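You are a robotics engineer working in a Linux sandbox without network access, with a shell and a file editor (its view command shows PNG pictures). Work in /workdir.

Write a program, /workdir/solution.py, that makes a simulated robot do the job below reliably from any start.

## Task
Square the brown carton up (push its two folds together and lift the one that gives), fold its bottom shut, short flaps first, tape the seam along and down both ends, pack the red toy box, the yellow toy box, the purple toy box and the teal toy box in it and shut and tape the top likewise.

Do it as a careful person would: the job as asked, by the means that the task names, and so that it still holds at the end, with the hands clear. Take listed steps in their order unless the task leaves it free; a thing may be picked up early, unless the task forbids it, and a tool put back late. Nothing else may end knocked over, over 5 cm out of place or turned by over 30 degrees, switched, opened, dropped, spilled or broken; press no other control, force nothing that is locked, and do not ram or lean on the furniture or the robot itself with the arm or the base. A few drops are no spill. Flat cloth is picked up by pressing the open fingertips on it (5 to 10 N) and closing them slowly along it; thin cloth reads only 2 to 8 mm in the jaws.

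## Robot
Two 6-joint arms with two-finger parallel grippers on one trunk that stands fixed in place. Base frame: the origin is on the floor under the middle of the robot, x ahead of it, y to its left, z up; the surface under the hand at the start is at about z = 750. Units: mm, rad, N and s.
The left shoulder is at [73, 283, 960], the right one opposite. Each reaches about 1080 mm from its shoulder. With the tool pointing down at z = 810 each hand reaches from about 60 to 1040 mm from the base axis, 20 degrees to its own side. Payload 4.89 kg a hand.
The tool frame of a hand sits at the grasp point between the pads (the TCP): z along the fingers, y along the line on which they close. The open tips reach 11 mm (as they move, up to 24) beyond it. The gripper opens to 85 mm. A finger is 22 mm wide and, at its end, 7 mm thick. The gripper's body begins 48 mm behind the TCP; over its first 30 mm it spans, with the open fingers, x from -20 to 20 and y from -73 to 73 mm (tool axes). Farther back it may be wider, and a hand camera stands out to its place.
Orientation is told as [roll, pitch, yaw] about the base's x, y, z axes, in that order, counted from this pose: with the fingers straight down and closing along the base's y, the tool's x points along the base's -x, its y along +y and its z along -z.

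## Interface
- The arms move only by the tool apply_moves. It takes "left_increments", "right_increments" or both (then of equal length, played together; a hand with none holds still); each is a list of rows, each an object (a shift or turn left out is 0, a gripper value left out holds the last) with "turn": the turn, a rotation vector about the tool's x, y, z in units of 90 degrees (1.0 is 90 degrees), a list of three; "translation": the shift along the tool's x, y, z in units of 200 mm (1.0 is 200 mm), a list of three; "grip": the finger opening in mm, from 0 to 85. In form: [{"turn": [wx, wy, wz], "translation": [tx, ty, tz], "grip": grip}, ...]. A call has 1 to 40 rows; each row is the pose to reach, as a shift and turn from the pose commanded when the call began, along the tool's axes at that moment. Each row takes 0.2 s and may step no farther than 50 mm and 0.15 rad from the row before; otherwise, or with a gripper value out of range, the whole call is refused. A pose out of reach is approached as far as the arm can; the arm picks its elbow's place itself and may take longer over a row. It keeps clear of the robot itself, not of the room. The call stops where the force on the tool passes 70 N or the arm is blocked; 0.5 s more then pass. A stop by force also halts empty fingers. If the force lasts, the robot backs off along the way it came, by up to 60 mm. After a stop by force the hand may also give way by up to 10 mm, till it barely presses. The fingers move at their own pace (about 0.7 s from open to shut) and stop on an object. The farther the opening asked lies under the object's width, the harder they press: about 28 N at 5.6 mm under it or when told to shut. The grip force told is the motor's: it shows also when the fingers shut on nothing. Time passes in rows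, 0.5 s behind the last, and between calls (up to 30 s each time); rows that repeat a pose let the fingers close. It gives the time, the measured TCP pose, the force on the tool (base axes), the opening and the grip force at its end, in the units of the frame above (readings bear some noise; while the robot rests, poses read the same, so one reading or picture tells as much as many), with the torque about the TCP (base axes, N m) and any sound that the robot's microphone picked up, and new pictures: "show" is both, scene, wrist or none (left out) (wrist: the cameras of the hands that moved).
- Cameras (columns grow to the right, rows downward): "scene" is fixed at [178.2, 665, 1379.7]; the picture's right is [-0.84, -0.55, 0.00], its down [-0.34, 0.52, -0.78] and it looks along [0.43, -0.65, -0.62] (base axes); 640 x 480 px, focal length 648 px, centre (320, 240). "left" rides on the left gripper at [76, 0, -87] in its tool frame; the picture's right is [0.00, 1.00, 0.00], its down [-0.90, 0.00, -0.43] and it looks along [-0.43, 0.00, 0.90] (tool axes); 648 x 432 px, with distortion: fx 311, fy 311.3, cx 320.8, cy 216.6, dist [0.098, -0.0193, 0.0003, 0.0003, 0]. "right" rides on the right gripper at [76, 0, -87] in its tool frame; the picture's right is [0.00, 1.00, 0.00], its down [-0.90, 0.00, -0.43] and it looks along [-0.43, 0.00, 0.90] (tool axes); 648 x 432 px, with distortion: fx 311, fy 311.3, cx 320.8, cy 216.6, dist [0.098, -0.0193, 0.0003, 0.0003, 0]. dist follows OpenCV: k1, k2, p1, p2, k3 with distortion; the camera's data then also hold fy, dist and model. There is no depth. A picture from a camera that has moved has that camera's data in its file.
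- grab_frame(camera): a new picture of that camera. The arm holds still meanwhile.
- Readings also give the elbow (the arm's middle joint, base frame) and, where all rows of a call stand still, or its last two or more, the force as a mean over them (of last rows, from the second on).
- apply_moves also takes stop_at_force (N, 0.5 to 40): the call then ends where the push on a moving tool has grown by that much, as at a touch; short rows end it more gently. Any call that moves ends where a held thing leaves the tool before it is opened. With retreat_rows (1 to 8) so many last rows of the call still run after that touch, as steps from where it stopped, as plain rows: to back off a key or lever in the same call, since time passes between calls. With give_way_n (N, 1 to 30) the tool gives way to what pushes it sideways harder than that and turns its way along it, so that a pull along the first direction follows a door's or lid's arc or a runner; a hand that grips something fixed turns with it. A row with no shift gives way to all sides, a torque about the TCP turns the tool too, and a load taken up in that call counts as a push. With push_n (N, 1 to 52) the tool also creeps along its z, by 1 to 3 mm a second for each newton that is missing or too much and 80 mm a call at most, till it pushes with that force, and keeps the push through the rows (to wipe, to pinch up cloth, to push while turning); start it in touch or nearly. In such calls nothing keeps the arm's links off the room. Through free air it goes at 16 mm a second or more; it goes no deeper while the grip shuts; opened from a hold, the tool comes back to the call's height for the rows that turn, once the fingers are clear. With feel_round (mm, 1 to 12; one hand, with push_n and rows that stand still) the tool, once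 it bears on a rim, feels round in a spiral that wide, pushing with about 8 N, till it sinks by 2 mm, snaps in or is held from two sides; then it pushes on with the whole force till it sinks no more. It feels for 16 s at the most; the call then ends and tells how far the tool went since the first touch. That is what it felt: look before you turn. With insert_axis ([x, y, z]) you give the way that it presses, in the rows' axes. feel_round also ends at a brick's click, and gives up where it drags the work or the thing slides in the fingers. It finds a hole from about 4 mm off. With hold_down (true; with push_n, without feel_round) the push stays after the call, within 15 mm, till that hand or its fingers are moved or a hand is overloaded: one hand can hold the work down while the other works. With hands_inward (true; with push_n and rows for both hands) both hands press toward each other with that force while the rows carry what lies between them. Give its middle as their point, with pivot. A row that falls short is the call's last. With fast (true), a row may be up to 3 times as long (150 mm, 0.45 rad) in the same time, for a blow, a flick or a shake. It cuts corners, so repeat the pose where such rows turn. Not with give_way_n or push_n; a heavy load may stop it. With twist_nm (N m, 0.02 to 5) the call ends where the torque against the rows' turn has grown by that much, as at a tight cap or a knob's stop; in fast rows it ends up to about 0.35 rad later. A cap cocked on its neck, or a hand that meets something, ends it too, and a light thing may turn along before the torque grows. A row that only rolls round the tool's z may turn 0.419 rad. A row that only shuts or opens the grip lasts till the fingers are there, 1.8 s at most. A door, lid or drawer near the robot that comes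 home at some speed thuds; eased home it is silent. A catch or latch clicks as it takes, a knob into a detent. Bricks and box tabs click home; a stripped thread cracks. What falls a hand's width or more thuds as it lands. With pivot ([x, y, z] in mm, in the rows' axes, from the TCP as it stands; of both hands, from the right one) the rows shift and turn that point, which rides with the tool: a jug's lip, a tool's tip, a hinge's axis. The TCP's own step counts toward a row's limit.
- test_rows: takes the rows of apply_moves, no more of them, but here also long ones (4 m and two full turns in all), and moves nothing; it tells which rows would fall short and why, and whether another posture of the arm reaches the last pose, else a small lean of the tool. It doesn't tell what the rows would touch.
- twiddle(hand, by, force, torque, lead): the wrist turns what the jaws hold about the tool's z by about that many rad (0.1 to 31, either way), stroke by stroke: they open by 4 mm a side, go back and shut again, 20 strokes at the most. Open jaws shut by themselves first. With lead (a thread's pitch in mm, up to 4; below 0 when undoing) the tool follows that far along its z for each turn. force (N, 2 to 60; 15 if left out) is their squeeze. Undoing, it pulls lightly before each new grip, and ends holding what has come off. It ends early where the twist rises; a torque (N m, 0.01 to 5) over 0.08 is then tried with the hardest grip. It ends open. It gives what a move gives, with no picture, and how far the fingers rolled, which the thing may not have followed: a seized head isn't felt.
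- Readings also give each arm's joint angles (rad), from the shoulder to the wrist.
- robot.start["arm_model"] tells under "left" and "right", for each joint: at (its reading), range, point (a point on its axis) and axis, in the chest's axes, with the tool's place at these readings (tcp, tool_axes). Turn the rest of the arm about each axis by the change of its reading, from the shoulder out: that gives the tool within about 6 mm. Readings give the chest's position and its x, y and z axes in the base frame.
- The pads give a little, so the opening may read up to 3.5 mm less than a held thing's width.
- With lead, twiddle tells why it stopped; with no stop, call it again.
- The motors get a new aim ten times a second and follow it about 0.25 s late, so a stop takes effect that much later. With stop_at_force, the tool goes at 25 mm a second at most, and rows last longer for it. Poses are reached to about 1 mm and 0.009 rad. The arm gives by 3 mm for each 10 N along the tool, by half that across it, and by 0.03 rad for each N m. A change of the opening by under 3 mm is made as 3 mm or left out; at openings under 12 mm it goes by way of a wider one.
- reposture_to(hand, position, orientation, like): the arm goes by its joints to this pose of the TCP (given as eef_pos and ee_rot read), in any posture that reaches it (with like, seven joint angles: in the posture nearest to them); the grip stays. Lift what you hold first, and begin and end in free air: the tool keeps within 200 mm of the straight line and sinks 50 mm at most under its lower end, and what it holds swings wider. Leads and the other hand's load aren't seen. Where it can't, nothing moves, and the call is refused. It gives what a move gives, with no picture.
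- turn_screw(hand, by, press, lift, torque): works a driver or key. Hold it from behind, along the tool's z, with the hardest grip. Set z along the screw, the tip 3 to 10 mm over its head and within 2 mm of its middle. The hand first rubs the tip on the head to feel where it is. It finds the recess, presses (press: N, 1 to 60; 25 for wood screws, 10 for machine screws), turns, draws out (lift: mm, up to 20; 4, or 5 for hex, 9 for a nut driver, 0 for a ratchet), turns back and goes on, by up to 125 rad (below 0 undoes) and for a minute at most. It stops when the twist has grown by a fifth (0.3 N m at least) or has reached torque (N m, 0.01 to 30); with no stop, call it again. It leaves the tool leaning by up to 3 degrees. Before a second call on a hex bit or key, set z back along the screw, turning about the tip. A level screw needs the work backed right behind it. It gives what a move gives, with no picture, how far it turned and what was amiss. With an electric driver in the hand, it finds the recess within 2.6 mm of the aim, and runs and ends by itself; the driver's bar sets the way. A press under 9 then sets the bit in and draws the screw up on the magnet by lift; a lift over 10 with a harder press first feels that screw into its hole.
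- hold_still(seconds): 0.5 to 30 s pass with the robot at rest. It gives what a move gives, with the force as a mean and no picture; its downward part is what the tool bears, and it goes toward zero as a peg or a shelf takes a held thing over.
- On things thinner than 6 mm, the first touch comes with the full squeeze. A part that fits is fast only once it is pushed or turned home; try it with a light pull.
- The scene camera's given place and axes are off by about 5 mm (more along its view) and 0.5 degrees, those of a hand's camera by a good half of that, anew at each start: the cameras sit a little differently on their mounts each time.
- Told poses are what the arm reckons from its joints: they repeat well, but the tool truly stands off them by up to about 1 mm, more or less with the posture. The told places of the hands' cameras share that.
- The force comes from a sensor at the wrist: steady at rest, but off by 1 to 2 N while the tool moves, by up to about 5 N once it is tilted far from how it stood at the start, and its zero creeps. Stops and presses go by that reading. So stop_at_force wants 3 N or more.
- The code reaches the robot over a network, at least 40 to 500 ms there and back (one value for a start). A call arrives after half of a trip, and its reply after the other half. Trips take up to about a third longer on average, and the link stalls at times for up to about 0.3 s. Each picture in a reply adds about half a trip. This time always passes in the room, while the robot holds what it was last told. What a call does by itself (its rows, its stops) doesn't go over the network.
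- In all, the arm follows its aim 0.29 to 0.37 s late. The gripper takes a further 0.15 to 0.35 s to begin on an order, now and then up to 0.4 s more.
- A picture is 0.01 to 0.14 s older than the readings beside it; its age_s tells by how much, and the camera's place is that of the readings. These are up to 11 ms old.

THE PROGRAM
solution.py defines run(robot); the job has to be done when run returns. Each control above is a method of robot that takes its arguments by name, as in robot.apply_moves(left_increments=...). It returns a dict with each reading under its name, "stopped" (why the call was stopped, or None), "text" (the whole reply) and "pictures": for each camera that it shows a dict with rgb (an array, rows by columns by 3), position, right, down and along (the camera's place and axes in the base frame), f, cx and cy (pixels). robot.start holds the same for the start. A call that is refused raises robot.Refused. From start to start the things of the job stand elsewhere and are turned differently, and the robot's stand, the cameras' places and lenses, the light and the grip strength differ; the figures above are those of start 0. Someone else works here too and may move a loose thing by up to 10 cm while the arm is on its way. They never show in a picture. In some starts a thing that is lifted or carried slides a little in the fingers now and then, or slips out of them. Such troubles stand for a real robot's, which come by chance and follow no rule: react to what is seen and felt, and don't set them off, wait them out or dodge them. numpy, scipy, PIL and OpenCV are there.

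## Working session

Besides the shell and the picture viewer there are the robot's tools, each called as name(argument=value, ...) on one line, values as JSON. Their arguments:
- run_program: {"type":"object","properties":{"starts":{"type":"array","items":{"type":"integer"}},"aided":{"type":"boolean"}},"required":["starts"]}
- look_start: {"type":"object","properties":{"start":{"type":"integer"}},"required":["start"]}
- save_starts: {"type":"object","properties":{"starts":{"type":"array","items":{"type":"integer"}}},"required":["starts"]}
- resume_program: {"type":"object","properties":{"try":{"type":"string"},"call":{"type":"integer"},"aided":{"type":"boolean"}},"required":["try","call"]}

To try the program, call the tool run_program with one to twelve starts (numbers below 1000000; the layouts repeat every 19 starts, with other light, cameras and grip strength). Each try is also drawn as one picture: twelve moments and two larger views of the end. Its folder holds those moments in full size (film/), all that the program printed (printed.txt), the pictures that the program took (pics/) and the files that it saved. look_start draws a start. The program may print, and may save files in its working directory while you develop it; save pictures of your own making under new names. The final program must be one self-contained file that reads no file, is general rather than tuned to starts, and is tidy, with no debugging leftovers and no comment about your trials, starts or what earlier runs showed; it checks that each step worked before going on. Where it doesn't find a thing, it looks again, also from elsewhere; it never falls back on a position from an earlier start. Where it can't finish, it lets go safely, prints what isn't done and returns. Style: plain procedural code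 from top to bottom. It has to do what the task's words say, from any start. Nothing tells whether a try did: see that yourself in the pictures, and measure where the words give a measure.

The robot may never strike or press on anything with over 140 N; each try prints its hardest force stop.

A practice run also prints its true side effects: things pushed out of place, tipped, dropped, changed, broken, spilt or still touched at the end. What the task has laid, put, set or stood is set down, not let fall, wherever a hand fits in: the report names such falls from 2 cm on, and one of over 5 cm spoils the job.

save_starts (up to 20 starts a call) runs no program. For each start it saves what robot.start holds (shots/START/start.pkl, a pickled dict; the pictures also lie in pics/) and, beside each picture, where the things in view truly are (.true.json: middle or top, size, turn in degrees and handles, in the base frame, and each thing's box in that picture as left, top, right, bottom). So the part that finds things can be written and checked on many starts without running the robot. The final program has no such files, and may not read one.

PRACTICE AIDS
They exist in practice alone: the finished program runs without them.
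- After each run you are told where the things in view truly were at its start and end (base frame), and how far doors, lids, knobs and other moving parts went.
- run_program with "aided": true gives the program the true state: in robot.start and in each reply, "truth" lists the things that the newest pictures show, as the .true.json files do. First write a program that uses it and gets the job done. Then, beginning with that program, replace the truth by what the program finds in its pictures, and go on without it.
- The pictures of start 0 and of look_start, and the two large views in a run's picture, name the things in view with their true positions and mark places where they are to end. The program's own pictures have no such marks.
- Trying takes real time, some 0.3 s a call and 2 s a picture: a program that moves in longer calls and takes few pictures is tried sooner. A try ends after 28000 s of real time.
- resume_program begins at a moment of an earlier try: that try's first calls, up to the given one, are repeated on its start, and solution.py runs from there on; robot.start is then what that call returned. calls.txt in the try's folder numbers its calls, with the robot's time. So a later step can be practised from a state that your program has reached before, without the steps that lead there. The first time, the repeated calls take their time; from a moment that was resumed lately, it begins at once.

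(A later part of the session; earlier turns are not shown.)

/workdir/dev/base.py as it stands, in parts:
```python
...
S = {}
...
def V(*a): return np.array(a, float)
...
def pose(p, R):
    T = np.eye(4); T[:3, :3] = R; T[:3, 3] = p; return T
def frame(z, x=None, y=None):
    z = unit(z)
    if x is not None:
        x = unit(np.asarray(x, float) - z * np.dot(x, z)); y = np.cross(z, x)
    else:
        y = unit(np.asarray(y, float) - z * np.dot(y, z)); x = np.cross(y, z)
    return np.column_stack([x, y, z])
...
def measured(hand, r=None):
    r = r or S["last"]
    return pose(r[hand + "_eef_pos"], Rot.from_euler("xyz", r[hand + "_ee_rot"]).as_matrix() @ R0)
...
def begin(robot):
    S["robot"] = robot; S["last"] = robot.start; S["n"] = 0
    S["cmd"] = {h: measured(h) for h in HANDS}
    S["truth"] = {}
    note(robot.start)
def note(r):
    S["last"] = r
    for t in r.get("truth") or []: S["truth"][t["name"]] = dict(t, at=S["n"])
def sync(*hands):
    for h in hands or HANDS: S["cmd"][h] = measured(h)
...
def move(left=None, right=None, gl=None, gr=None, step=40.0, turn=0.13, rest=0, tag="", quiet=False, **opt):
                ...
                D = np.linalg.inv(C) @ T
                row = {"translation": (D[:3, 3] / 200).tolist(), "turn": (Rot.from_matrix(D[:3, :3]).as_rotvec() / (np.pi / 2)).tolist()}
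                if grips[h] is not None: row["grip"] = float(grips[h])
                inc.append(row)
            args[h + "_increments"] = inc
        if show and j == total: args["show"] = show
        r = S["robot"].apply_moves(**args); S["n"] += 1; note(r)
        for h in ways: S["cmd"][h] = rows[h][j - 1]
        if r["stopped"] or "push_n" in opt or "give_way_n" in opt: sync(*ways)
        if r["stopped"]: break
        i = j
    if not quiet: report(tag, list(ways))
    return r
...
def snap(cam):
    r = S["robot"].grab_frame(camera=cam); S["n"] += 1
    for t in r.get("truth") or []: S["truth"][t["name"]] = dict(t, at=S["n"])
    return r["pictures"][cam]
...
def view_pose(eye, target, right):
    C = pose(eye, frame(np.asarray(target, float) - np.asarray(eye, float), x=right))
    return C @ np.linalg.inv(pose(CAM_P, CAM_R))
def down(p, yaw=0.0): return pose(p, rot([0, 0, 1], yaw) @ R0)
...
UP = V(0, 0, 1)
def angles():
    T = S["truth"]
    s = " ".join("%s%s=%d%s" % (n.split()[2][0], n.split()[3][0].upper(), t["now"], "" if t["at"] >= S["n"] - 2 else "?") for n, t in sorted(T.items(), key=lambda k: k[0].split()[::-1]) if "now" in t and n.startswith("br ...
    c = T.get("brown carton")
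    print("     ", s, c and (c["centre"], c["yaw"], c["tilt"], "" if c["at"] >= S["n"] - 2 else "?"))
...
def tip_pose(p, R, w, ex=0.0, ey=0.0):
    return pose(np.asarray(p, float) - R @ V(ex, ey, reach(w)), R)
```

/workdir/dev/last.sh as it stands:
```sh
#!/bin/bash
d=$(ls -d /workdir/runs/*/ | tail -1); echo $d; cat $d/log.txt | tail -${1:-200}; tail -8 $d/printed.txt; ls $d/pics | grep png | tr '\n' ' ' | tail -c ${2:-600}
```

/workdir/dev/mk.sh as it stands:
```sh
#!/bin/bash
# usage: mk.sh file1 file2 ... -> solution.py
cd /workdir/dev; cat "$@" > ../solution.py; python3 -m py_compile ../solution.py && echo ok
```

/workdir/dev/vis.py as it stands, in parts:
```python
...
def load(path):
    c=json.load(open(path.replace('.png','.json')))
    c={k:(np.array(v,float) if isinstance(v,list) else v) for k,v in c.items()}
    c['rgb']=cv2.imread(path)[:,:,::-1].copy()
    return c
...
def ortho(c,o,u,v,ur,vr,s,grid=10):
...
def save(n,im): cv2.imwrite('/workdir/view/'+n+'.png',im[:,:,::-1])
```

run_program(starts=[1], aided=true)

```text
start 1: the program ran to its end; ended at 55 s after 19 calls; force stops 1, the hardest at 70 N; side effects: none; picture: runs/006_start1/film.png
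truly, at the start (base frame, mm): brown carton middle [487.0, -160.0, 752.0], turned -90.0 degrees; red toy box middle [440.0, 224.0, 770.0], turned -95.0 degrees; brown carton inside top [442.0, -160.0, 828.0], turned -90.0 degrees; yellow toy box middle [604.0, 19.0, 770.0], turned 106.0 degrees; purple toy box middle [596.0, 206.0, 770.0], turned 90.0 degrees; teal toy box middle [382.0, 90.0, 770.0], turned 116.0 degrees; leaflet middle [821.0, -235.0, 883.0], turned -90.0 degrees; brown carton back top flap middle [576.0, -310.0, 761.0], turned to 0.0 degrees (shut 90.0, open 0.0); brown carton back wall middle [487.0, -310.0, 761.0], turned to 178.0 degrees (shut 90.0, open 0.0); brown carton front top flap middle [576.0, -160.0, 752.0], turned to 0.0 degrees (shut 90.0, open 0.0); brown carton left top flap middle [572.0, -125.0, 758.0], turned to 0.0 degrees (shut 90.0, open 0.0); brown carton back bottom flap middle [398.0, -310.0, 761.0], turned to 0.0 degrees (shut 90.0, open 0.0); brown carton left wall middle [487.0, -125.0, 758.0], turned to 2.0 degrees (shut 90.0, open 0.0); red tape gun middle [516.0, -571.0, 779.0], turned 10.0 degrees; brown carton front bottom flap middle [398.0, -160.0, 752.0], turned to 0.0 degrees (shut 90.0, open 0.0); brown carton left bottom flap middle [402.0, -125.0, 758.0], turned to 0.0 degrees (shut 90.0, open 0.0)
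truly, at the end (base frame, mm): brown carton middle [487.0, -151.0, 752.0], turned -91.0 degrees; red toy box middle [440.0, 224.0, 770.0], turned -95.0 degrees; yellow toy box middle [604.0, 19.0, 770.0], turned 106.0 degrees; purple toy box middle [596.0, 206.0, 770.0], turned 90.0 degrees; teal toy box middle [382.0, 90.0, 770.0], turned 116.0 degrees; brown carton left wall middle [488.0, -83.0, 816.0], turned to 54.2 degrees (shut 90.0, open 0.0); brown carton left bottom flap middle [403.0, -83.0, 816.0], turned to 0.0 degrees (shut 90.0, open 0.0); brown carton left top flap middle [573.0, -84.0, 816.0], turned to 0.0 degrees (shut 90.0, open 0.0); brown carton right wall middle [486.0, -307.0, 813.0], turned to 54.2 degrees (shut 90.0, open 0.0); brown carton right top flap middle [571.0, -307.0, 813.0], turned to -0.0 degrees (shut 90.0, open 0.0); brown carton right bottom flap middle [401.0, -306.0, 813.0], turned to -0.0 degrees (shut 90.0, open 0.0); brown carton front bottom flap middle [399.0, -150.0, 752.0], turned to 0.1 degrees (shut 90.0, open 0.0); brown carton front top flap middle [576.0, -152.0, 752.0], turned to 0.3 degrees (shut 90.0, open 0.0); brown carton back wall middle [487.0, -239.0, 877.0], turned to 125.8 degrees (shut 90.0, open 0.0); brown carton back top flap middle [575.0, -240.0, 877.0], turned to 0.0 degrees (shut 90.0, open 0.0); brown carton back bottom flap middle [398.0, -238.0, 877.0], turned to 0.0 degrees (shut 90.0, open 0.0)
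truly, parts that move: brown carton back top flap turns from 90 (shut) to 0 (open) degrees: 0 at the start, 0 to 0 on the way, 0 at the end; brown carton back wall turns from 90 (shut) to 0 (open) degrees: 178 at the start, 55.7 to 178 on the way, 125.8 at the end; brown carton front top flap turns from 90 (shut) to 0 (open) degrees: 0 at the start, 0 to 0.3 on the way, 0.3 at the end; brown carton left top flap turns from 90 (shut) to 0 (open) degrees: 0 at the start, 0 to 0 on the way, 0 at the end; brown carton back bottom flap turns from 90 (shut) to 0 (open) degrees: 0 at the start, 0 to 0 on the way, 0 at the end; brown carton left wall turns from 90 (shut) to 0 (open) degrees: 2 at the start, 2 to 124.3 on the way, 54.2 at the end; brown carton front bottom flap turns from 90 (shut) to 0 (open) degrees: 0 at the start, 0 to 0.1 on the way, 0.1 at the end; brown carton left bottom flap turns from 90 (shut) to 0 (open) degrees: 0 at the start, 0 to 0 on the way, 0 at the end
```

```bash
/workdir/dev/last.sh 100 200
```

```text
/workdir/runs/006_start1/
#1 t=3.4 over | L 487,-24,924 e0.6/0.1 F0.2,0.3,-0.2 w0.0 | R 487,-446,919 e0.5/0.1 F0.3,0.2,0.6 w0.0
#2 t=5.1 down | L 487,-24,789 e0.4/0.1 F0.5,0.4,0.0 w0.0 | R 486,-446,790 e1.0/0.1 F-0.1,0.1,0.9 w0.0
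#3 t=7.5 table L | L 487,-24,774 e0.0/0.0 F0.0,-0.3,0.0 w0.0 STOP: stopped in row 8 (left hand): touch
[487.2 -35.1 749.7   1. ]
#4 t=8.6 up | L 487,-24,776 e0.4/0.1 F0.5,0.2,-0.3 w0.0 | R 487,-446,776 e0.4/0.1 F-0.2,0.0,0.8 w0.0
#5 t=10.1 in | L 486,-38,776 e0.8/0.0 F0.3,0.7,-0.3 w0.0 | R 487,-433,776 e0.6/0.1 F0.0,-0.3,0.4 w0.0
#6 t=11.6 push | R 487,-427,776 e2.2/0.5 F0.2,-6.4,0.4 w0.0
#7 t=13.7 lift | R 487,-423,804 e2.0/0.7 F0.5,-9.3,0.4 w0.0
      bB=0 fB=0 lB=0 bT=0 fT=0 lT=0 bW=178 lW=2 ([487.0, -155.0, 760.0], -90.0, 4, '')
#8 t=15.6 squeeze 12 | R 487,-420,814 e4.6/0.9 F0.2,-16.5,1.7 w0.0
      bB=0 fB=0 lB=0 bT=0 fT=0 lT=0 bW=178 lW=2 ([487.0, -154.0, 763.0], -90.0, 6, '')
#9 t=17.5 squeeze 16 | R 488,-416,824 e6.9/0.9 F0.5,-22.5,2.9 w0.0
      bB=0 fB=0 lB=0 bT=0 fT=0 lT=0 bW=178 lW=2 ([488.0, -152.0, 765.0], -90.0, 7, '')
#10 t=19.3 squeeze 20 | R 487,-408,835 e5.0/1.1 F-0.9,-16.0,5.4 w0.0
      bB=0 fB=0 lB=0 rB=0 bT=0 fT=0 lT=0 bW=155 lW=24 ([487.0, -154.0, 752.0], -90.0, 0, '')
#11 t=21.2 squeeze 24 | R 487,-403,845 e6.3/1.1 F-0.6,-19.0,7.7 w0.0
      bB=0 fB=0 lB=0 rB=0 bT=0 fT=0 lT=0 bW=151 lW=28 rW=28 ([488.0, -154.0, 752.0], -90.0, 0, '')
#12 t=23.0 squeeze 28 | R 487,-397,855 e7.3/1.2 F-0.6,-20.8,10.6 w0.0
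      bB=0 fB=0 lB=0 rB=0 bT=0 fT=0 lT=0 bW=147 lW=32 rW=32 ([488.0, -153.0, 752.0], -90.0, 0, '')
#13 t=25.5 45 | R 486,-382,881 e0.7/0.3 F0.0,-2.7,1.3 w0.0
      bB=0 fB=0 lB=0 rB=0 bT=0 fT=0 lT=0 bW=135 lW=44 rW=44 ([487.0, -160.0, 752.0], -90.0, 0, '')
#14 t=29.5 arc 70 | L 487,-34,777 e1.0/0.5 F0.0,1.4,-0.6 w0.0 | R 487,-323,918 e0.9/0.3 F0.9,-1.4,2.6 w0.0
      bB=0 fB=0 lB=0 rB=0 bT=0 fT=0 lT=0 rT=0 bW=108 lW=72 rW=72 ([487.0, -160.0, 754.0], -90.0, 1, '')
#15 t=33.8 arc 90 | L 487,-27,778 e0.3/0.4 F0.5,0.8,-1.1 w0.0 | R 486,-270,926 e0.9/0.1 F1.3,-0.5,2.5 w0.0
      bB=0 fB=0 lB=0 rB=0 bT=0 fT=0 lT=0 rT=0 bW=86 lW=93 rW=93 ([487.0, -160.0, 758.0], -90.0, 3, '')
#16 t=38.1 arc 110 | L 487,-23,776 e0.4/0.3 F0.6,-0.6,0.0 w0.0 | R 487,-216,917 e0.5/0.2 F1.1,-0.1,2.0 w0.0
      bB=0 fB=0 lB=0 rB=0 bT=0 fT=0 lT=0 rT=0 bW=64 lW=115 rW=115 ([487.0, -160.0, 760.0], -90.0, 4, '')
#17 t=40.8 arc 125 | L 486,-21,776 e0.0/0.0 F1.5,2.3,-3.5 w0.0 | R 487,-192,907 e0.0/0.0 F1.5,1.8,2.6 w0.0 STOP: stopped in row 7 (left hand): the force on the tool passed its limit at 70 N (the readings are from after the stop); the commanded pose is now the mea TXT: stops so far: 1, the hardest at 70 N
      bB=0 fB=0 lB=0 rB=0 bT=0 fT=0 lT=0 rT=0 bW=55 lW=124 rW=124 ([486.0, -171.0, 754.0], -90.0, 1, '')
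#18 t=49.3 back | R 487,-348,905 e0.7/0.3 F1.3,0.8,1.4 w0.0 TXT: stops so far: 1, the hardest at 70 N
      bB=0 fB=0 lB=0 rB=0 bT=0 fT=0 lT=0 rT=0 bW=125 lW=54 rW=54 ([487.0, -151.0, 752.0], -91.0, 0, '')
#19 t=54.9 wait | R 487,-398,905 e0.5/0.3 F0.6,0.8,1.4 w0.0 TXT: stops so far: 1, the hardest at 70 N
      bB=0 fB=0 lB=0 rB=0 bT=0 fT=0 lT=0 rT=0 bW=125 lW=54 rW=54 ([487.0, -151.0, 752.0], -91.0, 0, '')
ht.png 016_scene.png 017_left.png 017_right.png 017_scene.png 018_left.png 018_right.png 018_scene.png 019_left.png 019_right.png 019_scene.png 020_right.png 020_scene.png 021_right.png 021_scene.png 
```

```bash
cd /workdir/dev; cat > e3.py <<'E'
def run(robot):
    begin(robot)
    C = V(487, -160, 750); a = np.radians(-90); e = V(np.cos(a), np.sin(a), 0)
    W = 0
    def lean(d, deg):
        z = d * np.sin(np.radians(deg)) - UP * np.cos(np.radians(deg))
        return frame(z, x=-d)
    L = lambda s, z, l=0: tip_pose(C + e * s + UP * z, lean(e, l), W, ex=-11)
    def R(s, z, l=0):
        M = lean(-e, l)
        return pose(C + e * s + UP * z - M @ V(-11, 0, 24 - 8), M)
    def fold(th, squeeze, extra=0):
        t = np.radians(th); v = V(220 + 150 * np.cos(t), 150 * np.sin(t)); d = np.linalg.norm(v); ph = np.arctan2(v[1], v[0])
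        d += 3 - squeeze
        return R(-111 + d * np.cos(ph), 2 + d * np.sin(ph), -np.degrees(ph) - extra)
    move(right=fold(95, 0), left=L(-111, 13, 30), step=6, tag="95", show="scene"); angles()
    move(right=fold(100, 0), step=6, tag="100", show="scene"); angles()
    move(left=[L(-130, 40, 30), L(-250, 250, 0)], tag="away", show="both"); angles()
    th = 100
    for to, wait in ((130, 0), (130, 20), (150, 0), (165, 0), (172, 10)):
        ts = np.linspace(th, to, 12)[1:]
        ex = lambda t: max(0, t - 120) * 0.9
        move(right=[fold(t, 0, ex(t)) for t in ts], step=8, tag="arc %d" % to, show="both", rest=3); angles()
        if wait: note(robot.hold_still(seconds=wait)); S["n"] += 1
        th = 50 if to < 140 else 65
        ts = np.linspace(to, th, 14)[1:]
        move(right=[fold(t, 0, ex(t)) for t in ts], step=8, tag="back", show="both", rest=3); angles()
        if to < 140: move(left=L(-150, 200, 0), quiet=True)
E
./mk.sh base.py e3.py
```

```text
ok
```

resume_program(try="006_start1", call=15, aided=true)

```text
start 1: the program ran to its end; ended at 169 s after 25 calls; force stops 0; side effects: none; picture: runs/007_start1/film.png
truly, at the start (base frame, mm): brown carton middle [487.0, -160.0, 752.0], turned -90.0 degrees; red toy box middle [440.0, 224.0, 770.0], turned -95.0 degrees; brown carton inside top [442.0, -160.0, 828.0], turned -90.0 degrees; yellow toy box middle [604.0, 19.0, 770.0], turned 106.0 degrees; purple toy box middle [596.0, 206.0, 770.0], turned 90.0 degrees; teal toy box middle [382.0, 90.0, 770.0], turned 116.0 degrees; leaflet middle [821.0, -235.0, 883.0], turned -90.0 degrees; brown carton back top flap middle [576.0, -310.0, 761.0], turned to 0.0 degrees (shut 90.0, open 0.0); brown carton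 back wall middle [487.0, -310.0, 761.0], turned to 178.0 degrees (shut 90.0, open 0.0); brown carton front top flap middle [576.0, -160.0, 752.0], turned to 0.0 degrees (shut 90.0, open 0.0); brown carton left top flap middle [572.0, -125.0, 758.0], turned to 0.0 degrees (shut 90.0, open 0.0); brown carton back bottom flap middle [398.0, -310.0, 761.0], turned to 0.0 degrees (shut 90.0, open 0.0); brown carton left wall middle [487.0, -125.0, 758.0], turned to 2.0 degrees (shut 90.0, open 0.0); red tape gun middle [516.0, -571.0, 779.0], turned 10.0 degrees; brown carton front bottom flap middle [398.0, -160.0, 752.0], turned to 0.0 degrees (shut 90.0, open 0.0); brown carton left bottom flap middle [402.0, -125.0, 758.0], turned to 0.0 degrees (shut 90.0, open 0.0)
truly, at the end (base frame, mm): brown carton middle [492.0, -85.0, 752.0], turned -91.0 degrees; red toy box middle [440.0, 224.0, 770.0], turned -95.0 degrees; yellow toy box middle [608.0, 50.0, 770.0], turned 89.0 degrees; purple toy box middle [596.0, 206.0, 770.0], turned 90.0 degrees; teal toy box middle [382.0, 90.0, 770.0], turned 116.0 degrees; red tape gun middle [516.0, -571.0, 779.0], turned 10.0 degrees; brown carton left wall middle [493.0, -17.0, 816.0], turned to 54.2 degrees (shut 90.0, open 0.0); brown carton left bottom flap middle [408.0, -16.0, 816.0], turned to 0.0 degrees (shut 90.0, open 0.0); brown carton left top flap middle [578.0, -19.0, 815.0], turned to 0.8 degrees (shut 90.0, open 0.0); brown carton back wall middle [491.0, -172.0, 877.0], turned to 125.8 degrees (shut 90.0, open 0.0); brown carton back bottom flap middle [402.0, -171.0, 877.0], turned to 0.0 degrees (shut 90.0, open 0.0); brown carton back top flap middle [580.0, -174.0, 877.0], turned to 0.0 degrees (shut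 90.0, open 0.0); brown carton front bottom flap middle [403.0, -83.0, 752.0], turned to 0.1 degrees (shut 90.0, open 0.0); brown carton front top flap middle [581.0, -86.0, 752.0], turned to 0.1 degrees (shut 90.0, open 0.0); brown carton right wall middle [490.0, -240.0, 813.0], turned to 54.2 degrees (shut 90.0, open 0.0); brown carton right bottom flap middle [405.0, -239.0, 813.0], turned to -0.0 degrees (shut 90.0, open 0.0)
truly, parts that move: brown carton back top flap turns from 90 (shut) to 0 (open) degrees: 0 at the start, 0 to 0 on the way, 0 at the end; brown carton back wall turns from 90 (shut) to 0 (open) degrees: 178 at the start, 54 to 178 on the way, 125.8 at the end; brown carton front top flap turns from 90 (shut) to 0 (open) degrees: 0 at the start, 0 to 0.2 on the way, 0.1 at the end; brown carton left top flap turns from 90 (shut) to 0 (open) degrees: 0 at the start, 0 to 0.8 on the way, 0.8 at the end; brown carton back bottom flap turns from 90 (shut) to 0 (open) degrees: 0 at the start, 0 to 0 on the way, 0 at the end; brown carton left wall turns from 90 (shut) to 0 (open) degrees: 2 at the start, 2 to 126 on the way, 54.2 at the end; brown carton front bottom flap turns from 90 (shut) to 0 (open) degrees: 0 at the start, 0 to 0.1 on the way, 0.1 at the end; brown carton left bottom flap turns from 90 (shut) to 0 (open) degrees: 0 at the start, 0 to 0 on the way, 0 at the end
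```

```bash
/workdir/dev/last.sh 100 200
```

```text
/workdir/runs/007_start1/
#1 t=35.8 95 | L 487,-27,778 e0.4/0.1 F0.6,-0.3,-1.2 w0.0 | R 488,-258,923 e0.8/0.3 F0.5,-0.4,4.0 w0.0
      bB=0 fB=0 lB=0 rB=0 bT=0 fT=0 lT=0 rT=0 bW=81 lW=98 rW=98 ([487.0, -160.0, 757.0], -90.0, 3, '')
#2 t=37.4 100 | R 487,-245,921 e0.8/0.6 F1.4,-5.0,2.7 w0.0
      bB=0 fB=0 lB=0 rB=0 bT=0 fT=0 lT=0 rT=0 bW=75 lW=104 rW=104 ([487.0, -162.0, 758.0], -90.0, 3, '')
#3 t=40.0 away | L 486,101,1024 e1.6/0.6 F-0.1,0.0,-0.3 w0.0
      bB=0 fB=0 lB=0 rB=0 bT=0 fT=0 lT=0 rT=0 bW=82 lW=97 rW=97 ([487.0, -151.0, 752.0], -90.0, 0, '')
#4 t=44.5 arc 130 | R 487,-168,888 e1.0/0.2 F1.6,0.9,2.8 w0.0
      bB=0 fB=0 lB=0 rB=0 bT=0 fT=0 lT=0 rT=0 bW=54 lW=126 rW=126 ([488.0, -139.0, 752.0], -90.0, 0, '')
#6 t=55.0 back | R 487,-372,887 e0.7/0.3 F0.7,0.9,1.7 w0.0
      bB=0 fB=0 lB=0 rB=0 bT=0 fT=0 lT=0 rT=0 bW=109 lW=70 rW=70 ([488.0, -134.0, 752.0], -90.0, 0, '')
#8 t=62.0 arc 130 | R 487,-244,928 e85.3/14.3 F-3.0,-0.5,22.0 w0.0 TXT: right hand out of reach, approached as far as the arm can: row 21 (row 21: the arm would meet the other arm; short by 3.0 mm and 0.0 rad)
      bB=0 fB=0 lB=0 rB=0 bT=0 fT=0 lT=0 rT=0 bW=91 lW=88 rW=88 ([488.0, -134.0, 752.0], -90.0, 0, '')
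#11 t=93.2 back | R 486,-442,869 e71.0/14.7 F0.2,0.1,0.9 w0.0
      bB=0 fB=0 lB=0 rB=0 bT=0 fT=0 lT=0 rT=0 bW=109 lW=70 rW=70 ([488.0, -132.0, 752.0], -90.0, 0, '')
#14 t=103.9 arc 150 | R 488,-245,926 e139.6/28.8 F-1.1,-4.3,18.7 w0.0 TXT: right hand out of reach, approached as far as the arm can: row 1 (row 1: the arm would meet the other arm; short by 6.0 mm and 0.017 rad)
      bB=0 fB=0 lB=0 rB=0 bT=0 fT=0 lT=0 rT=0 bW=106 lW=73 rW=73 ([489.0, -130.0, 752.0], -90.0, 0, '')
#16 t=114.4 back | R 487,-456,874 e122.7/29.4 F0.1,0.1,1.2 w0.0
      bB=0 fB=0 lB=0 rB=0 bT=0 fT=0 lT=0 rT=0 bW=109 lW=70 rW=70 ([489.0, -130.0, 752.0], -90.0, 0, '')
#18 t=124.5 arc 165 | R 488,-244,924 e172.6/30.1 F0.0,-4.6,16.4 w0.0 TXT: right hand out of reach, approached as far as the arm can: row 1 (row 1: the arm would meet the other arm; short by 8.0 mm and 0.0 rad)
      bB=0 fB=0 lB=0 rB=0 bT=0 fT=0 lT=0 rT=0 bW=109 lW=70 rW=70 ([489.0, -125.0, 752.0], -90.0, 0, '')
#20 t=135.1 back | R 486,-486,892 e148.5/30.5 F0.5,-0.1,0.8 w0.0
      bB=0 fB=0 lB=0 rB=0 bT=0 fT=0 lT=0 rT=0 bW=110 lW=69 rW=69 ([489.0, -125.0, 752.0], -90.0, 0, '')
#22 t=146.6 arc 172 | R 487,-232,905 e164.6/30.9 F1.2,0.7,2.0 w0.0
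      bB=0 fB=0 lB=0 rB=0 bT=0 fT=0 lT=0 rT=0 bW=125 lW=54 rW=54 ([492.0, -85.0, 752.0], -91.0, 0, '')
#25 t=168.1 back | R 487,-486,892 e148.4/30.6 F0.5,-0.1,0.8 w0.0
      bB=0 fB=0 lB=0 rB=0 bT=0 fT=0 lT=0 rT=0 bW=125 lW=54 rW=54 ([492.0, -85.0, 752.0], -91.0, 0, '')
png 035_right.png 035_scene.png 039_right.png 039_scene.png 042_right.png 042_scene.png 045_right.png 045_scene.png 048_right.png 048_scene.png 051_right.png 051_scene.png 056_right.png 056_scene.png 
```

```bash
cd /workdir/dev; python3 -c "
from vis import *
ims=[]
for s in range(19):
    c=load(f'../shots/{s}/pics/000_scene.png')
    a=np.radians({3:30,16:45}.get(s,0)); X=np.array([np.cos(a),np.sin(a),0]);Y=np.array([-X[1],X[0],0])
    o={3:(0,-300),16:(0,-550)}.get(s,(0,0))
    im=ortho(c,np.array([0,0,752.])+o[1]*Y,-Y,X,(-450,750),(200,1000),0.4,100)
    cv2.putText(im,str(s),(20,40),0,1,(255,0,0),2); ims.append(im)
ims.append(ims[0]*0)
save('a',np.vstack([np.hstack(ims[i:i+4]) for i in range(0,20,4)]))
"
```

```text
(no output)
```

View /workdir/view/a.png

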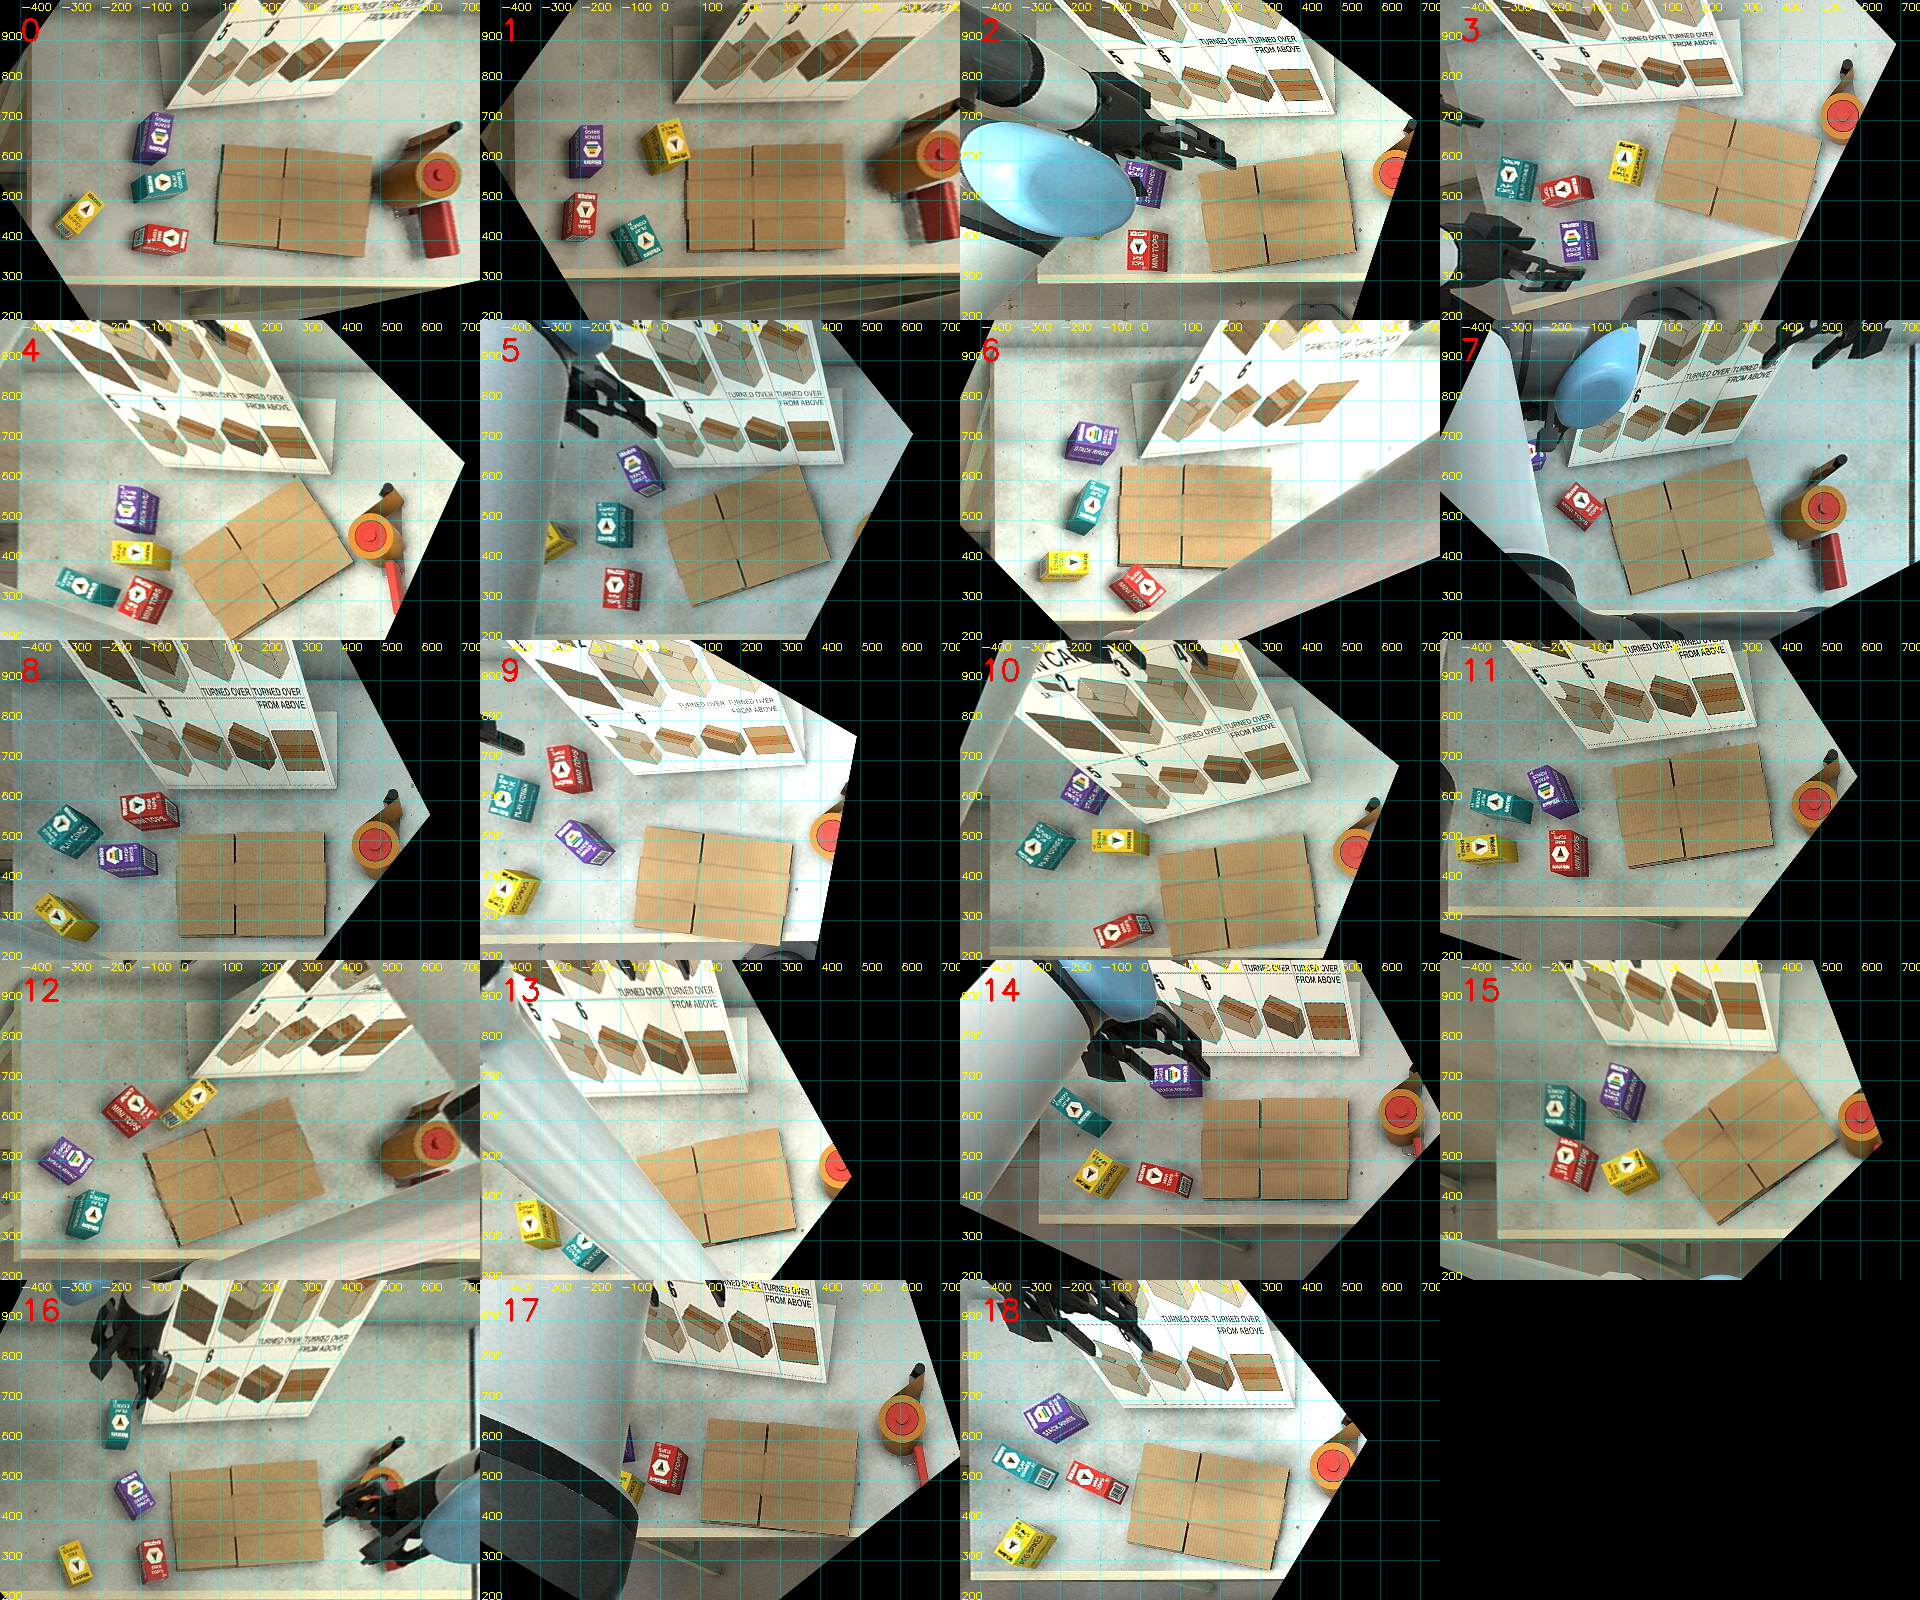

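```bash
cd /workdir/dev; python3 - <<'E'
s=open('base.py').read()
s=s.replace('''        if r["stopped"] or "push_n" in opt or "give_way_n" in opt: sync(*ways)
''','''        if r["stopped"] or "push_n" in opt or "give_way_n" in opt or "out of reach" in r["text"]: sync(*ways)
''')
s=s.replace('''        if r["stopped"]: break
''','''        if r["stopped"] or "out of reach" in r["text"]: break
''')
open('base.py','w').write(s)
E
cat > e4.py <<'E'
def run(robot):
    begin(robot)
    P = V(500, -170, 1050)
    move(right=down(P, 0), left=view_pose(V(500, 200, 1130), V(500, -170, 1130), [1, 0, 0]) if False else down(V(500, 300, 1050)), tag="pre")
    move(left=view_pose(V(420, 150, 1200), V(480, -170, 1110), [1, 0, 0]), tag="view")
    for g in (85, 58, 0):
        for yaw in (14, 104):
            move(right=down(P, yaw), gr=g, rest=4, tag="g%d y%d" % (g, yaw)); snap("left")
            np.save("T_%d_%d.npy" % (g, yaw), measured("right"))
E
./mk.sh base.py e4.py
```

```text
ok
```

run_program(starts=[6])

```text
start 6: the program ran to its end; ended at 28 s after 14 calls; force stops 0; side effects: none; picture: runs/008_start6/film.png
truly, at the start (base frame, mm): brown carton middle [510.0, -54.0, 752.0], turned -92.0 degrees; red toy box middle [322.0, 28.0, 770.0], turned 135.0 degrees; brown carton inside top [466.0, -53.0, 828.0], turned -92.0 degrees; yellow toy box middle [376.0, 206.0, 770.0], turned 180.0 degrees; purple toy box middle [678.0, 137.0, 770.0], turned -10.0 degrees; teal toy box middle [519.0, 148.0, 770.0], turned 70.0 degrees; brown carton back top flap middle [594.0, -208.0, 761.0], turned to 0.0 degrees (shut 90.0, open 0.0); leaflet middle [774.0, -198.0, 883.0], turned -84.0 degrees; brown carton back wall middle [505.0,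 -204.0, 761.0], turned to 178.0 degrees (shut 90.0, open 0.0); brown carton front top flap middle [599.0, -58.0, 752.0], turned to 0.0 degrees (shut 90.0, open 0.0); brown carton left top flap middle [596.0, -23.0, 758.0], turned to 0.0 degrees (shut 90.0, open 0.0); brown carton back bottom flap middle [416.0, -201.0, 761.0], turned to 0.0 degrees (shut 90.0, open 0.0); brown carton left wall middle [512.0, -19.0, 758.0], turned to 2.0 degrees (shut 90.0, open 0.0); brown carton front bottom flap middle [422.0, -51.0, 752.0], turned to 0.0 degrees (shut 90.0, open 0.0); brown carton left bottom flap middle [427.0, -16.0, 758.0], turned to 0.0 degrees (shut 90.0, open 0.0)
truly, at the end (base frame, mm): brown carton middle [510.0, -54.0, 752.0], turned -92.0 degrees; red toy box middle [322.0, 28.0, 770.0], turned 135.0 degrees; brown carton inside top [466.0, -53.0, 828.0], turned -92.0 degrees; yellow toy box middle [376.0, 206.0, 770.0], turned 180.0 degrees; purple toy box middle [678.0, 137.0, 770.0], turned -10.0 degrees; teal toy box middle [519.0, 148.0, 770.0], turned 70.0 degrees; brown carton back wall middle [505.0, -204.0, 761.0], turned to 178.0 degrees (shut 90.0, open 0.0); brown carton back bottom flap middle [416.0, -201.0, 761.0], turned to 0.0 degrees (shut 90.0, open 0.0); brown carton back top flap middle [594.0, -208.0, 761.0], turned to 0.0 degrees (shut 90.0, open 0.0); brown carton left wall middle [512.0, -19.0, 758.0], turned to 2.0 degrees (shut 90.0, open 0.0); brown carton front bottom flap middle [422.0, -51.0, 752.0], turned to 0.0 degrees (shut 90.0, open 0.0); brown carton front top flap middle [599.0, -58.0, 752.0], turned to 0.0 degrees (shut 90.0, open 0.0); brown carton left bottom flap middle [427.0, -16.0, 758.0], turned to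 0.0 degrees (shut 90.0, open 0.0); brown carton left top flap middle [596.0, -23.0, 758.0], turned to 0.0 degrees (shut 90.0, open 0.0); leaflet middle [774.0, -198.0, 883.0], turned -84.0 degrees
truly, parts that move: brown carton back top flap turns from 90 (shut) to 0 (open) degrees: 0 at the start, 0 to 0 on the way, 0 at the end; brown carton back wall turns from 90 (shut) to 0 (open) degrees: 178 at the start, 178 to 178 on the way, 178 at the end; brown carton front top flap turns from 90 (shut) to 0 (open) degrees: 0 at the start, 0 to 0 on the way, 0 at the end; brown carton left top flap turns from 90 (shut) to 0 (open) degrees: 0 at the start, 0 to 0 on the way, 0 at the end; brown carton back bottom flap turns from 90 (shut) to 0 (open) degrees: 0 at the start, 0 to 0 on the way, 0 at the end; brown carton left wall turns from 90 (shut) to 0 (open) degrees: 2 at the start, 2 to 2 on the way, 2 at the end; brown carton front bottom flap turns from 90 (shut) to 0 (open) degrees: 0 at the start, 0 to 0 on the way, 0 at the end; brown carton left bottom flap turns from 90 (shut) to 0 (open) degrees: 0 at the start, 0 to 0 on the way, 0 at the end
```

```bash
/workdir/dev/last.sh 100 200; cd /workdir/dev; python3 -c "
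from vis import *
import glob
d=sorted(glob.glob('../runs/*/'))[-1]
fs=sorted(glob.glob(d+'pics/*left.png'))[1:]
ims=[]
for f,(g,y) in zip(fs,[(g,y) for g in (85,58,0) for y in (14,104)]):
    T=np.load(d+'T_%d_%d.npy'%(g,y)); c=load(f)
    ims.append(np.clip(255*(ortho(c,T[:3,3],T[:3,0] if y==14 else T[:3,1],-T[:3,2],(-100,110),(-40,190),2.4,20)/255.)**.6,0,255).astype(np.uint8))
save('a',np.vstack([np.hstack(ims[0::2]),np.hstack(ims[1::2])]))
"
```

```text
/workdir/runs/008_start6/
#1 t=1.5 pre | L 500,300,1050 e0.4/0.3 F0.1,0.5,-0.1 w85.3 | R 500,-170,1050 e0.5/0.1 F0.3,-0.1,-0.3 w85.3
#2 t=4.8 view | L 440,36,1200 e0.5/0.2 F0.8,0.3,-0.2 w85.3
#3 t=6.7 g85 y14 | R 500,-170,1050 e0.3/0.1 F0.2,0.0,-0.8 w85.3
#5 t=10.9 g85 y104 | R 500,-170,1050 e0.3/0.2 F0.6,0.3,-0.2 w85.3
#7 t=15.2 g58 y14 | R 500,-170,1050 e0.4/0.2 F0.0,0.1,-0.3 w58.4
#9 t=19.4 g58 y104 | R 500,-170,1050 e0.4/0.4 F0.7,-0.5,-0.7 w58.4
#11 t=23.6 g0 y14 | R 500,-170,1050 e0.4/0.2 F0.8,0.1,0.4 w0.0
#13 t=27.9 g0 y104 | R 500,-170,1050 e0.7/0.3 F0.2,-0.6,0.2 w0.0
000_left.png 000_right.png 000_scene.png 005_left.png 007_left.png 010_left.png 012_left.png 015_left.png 017_left.png 
```

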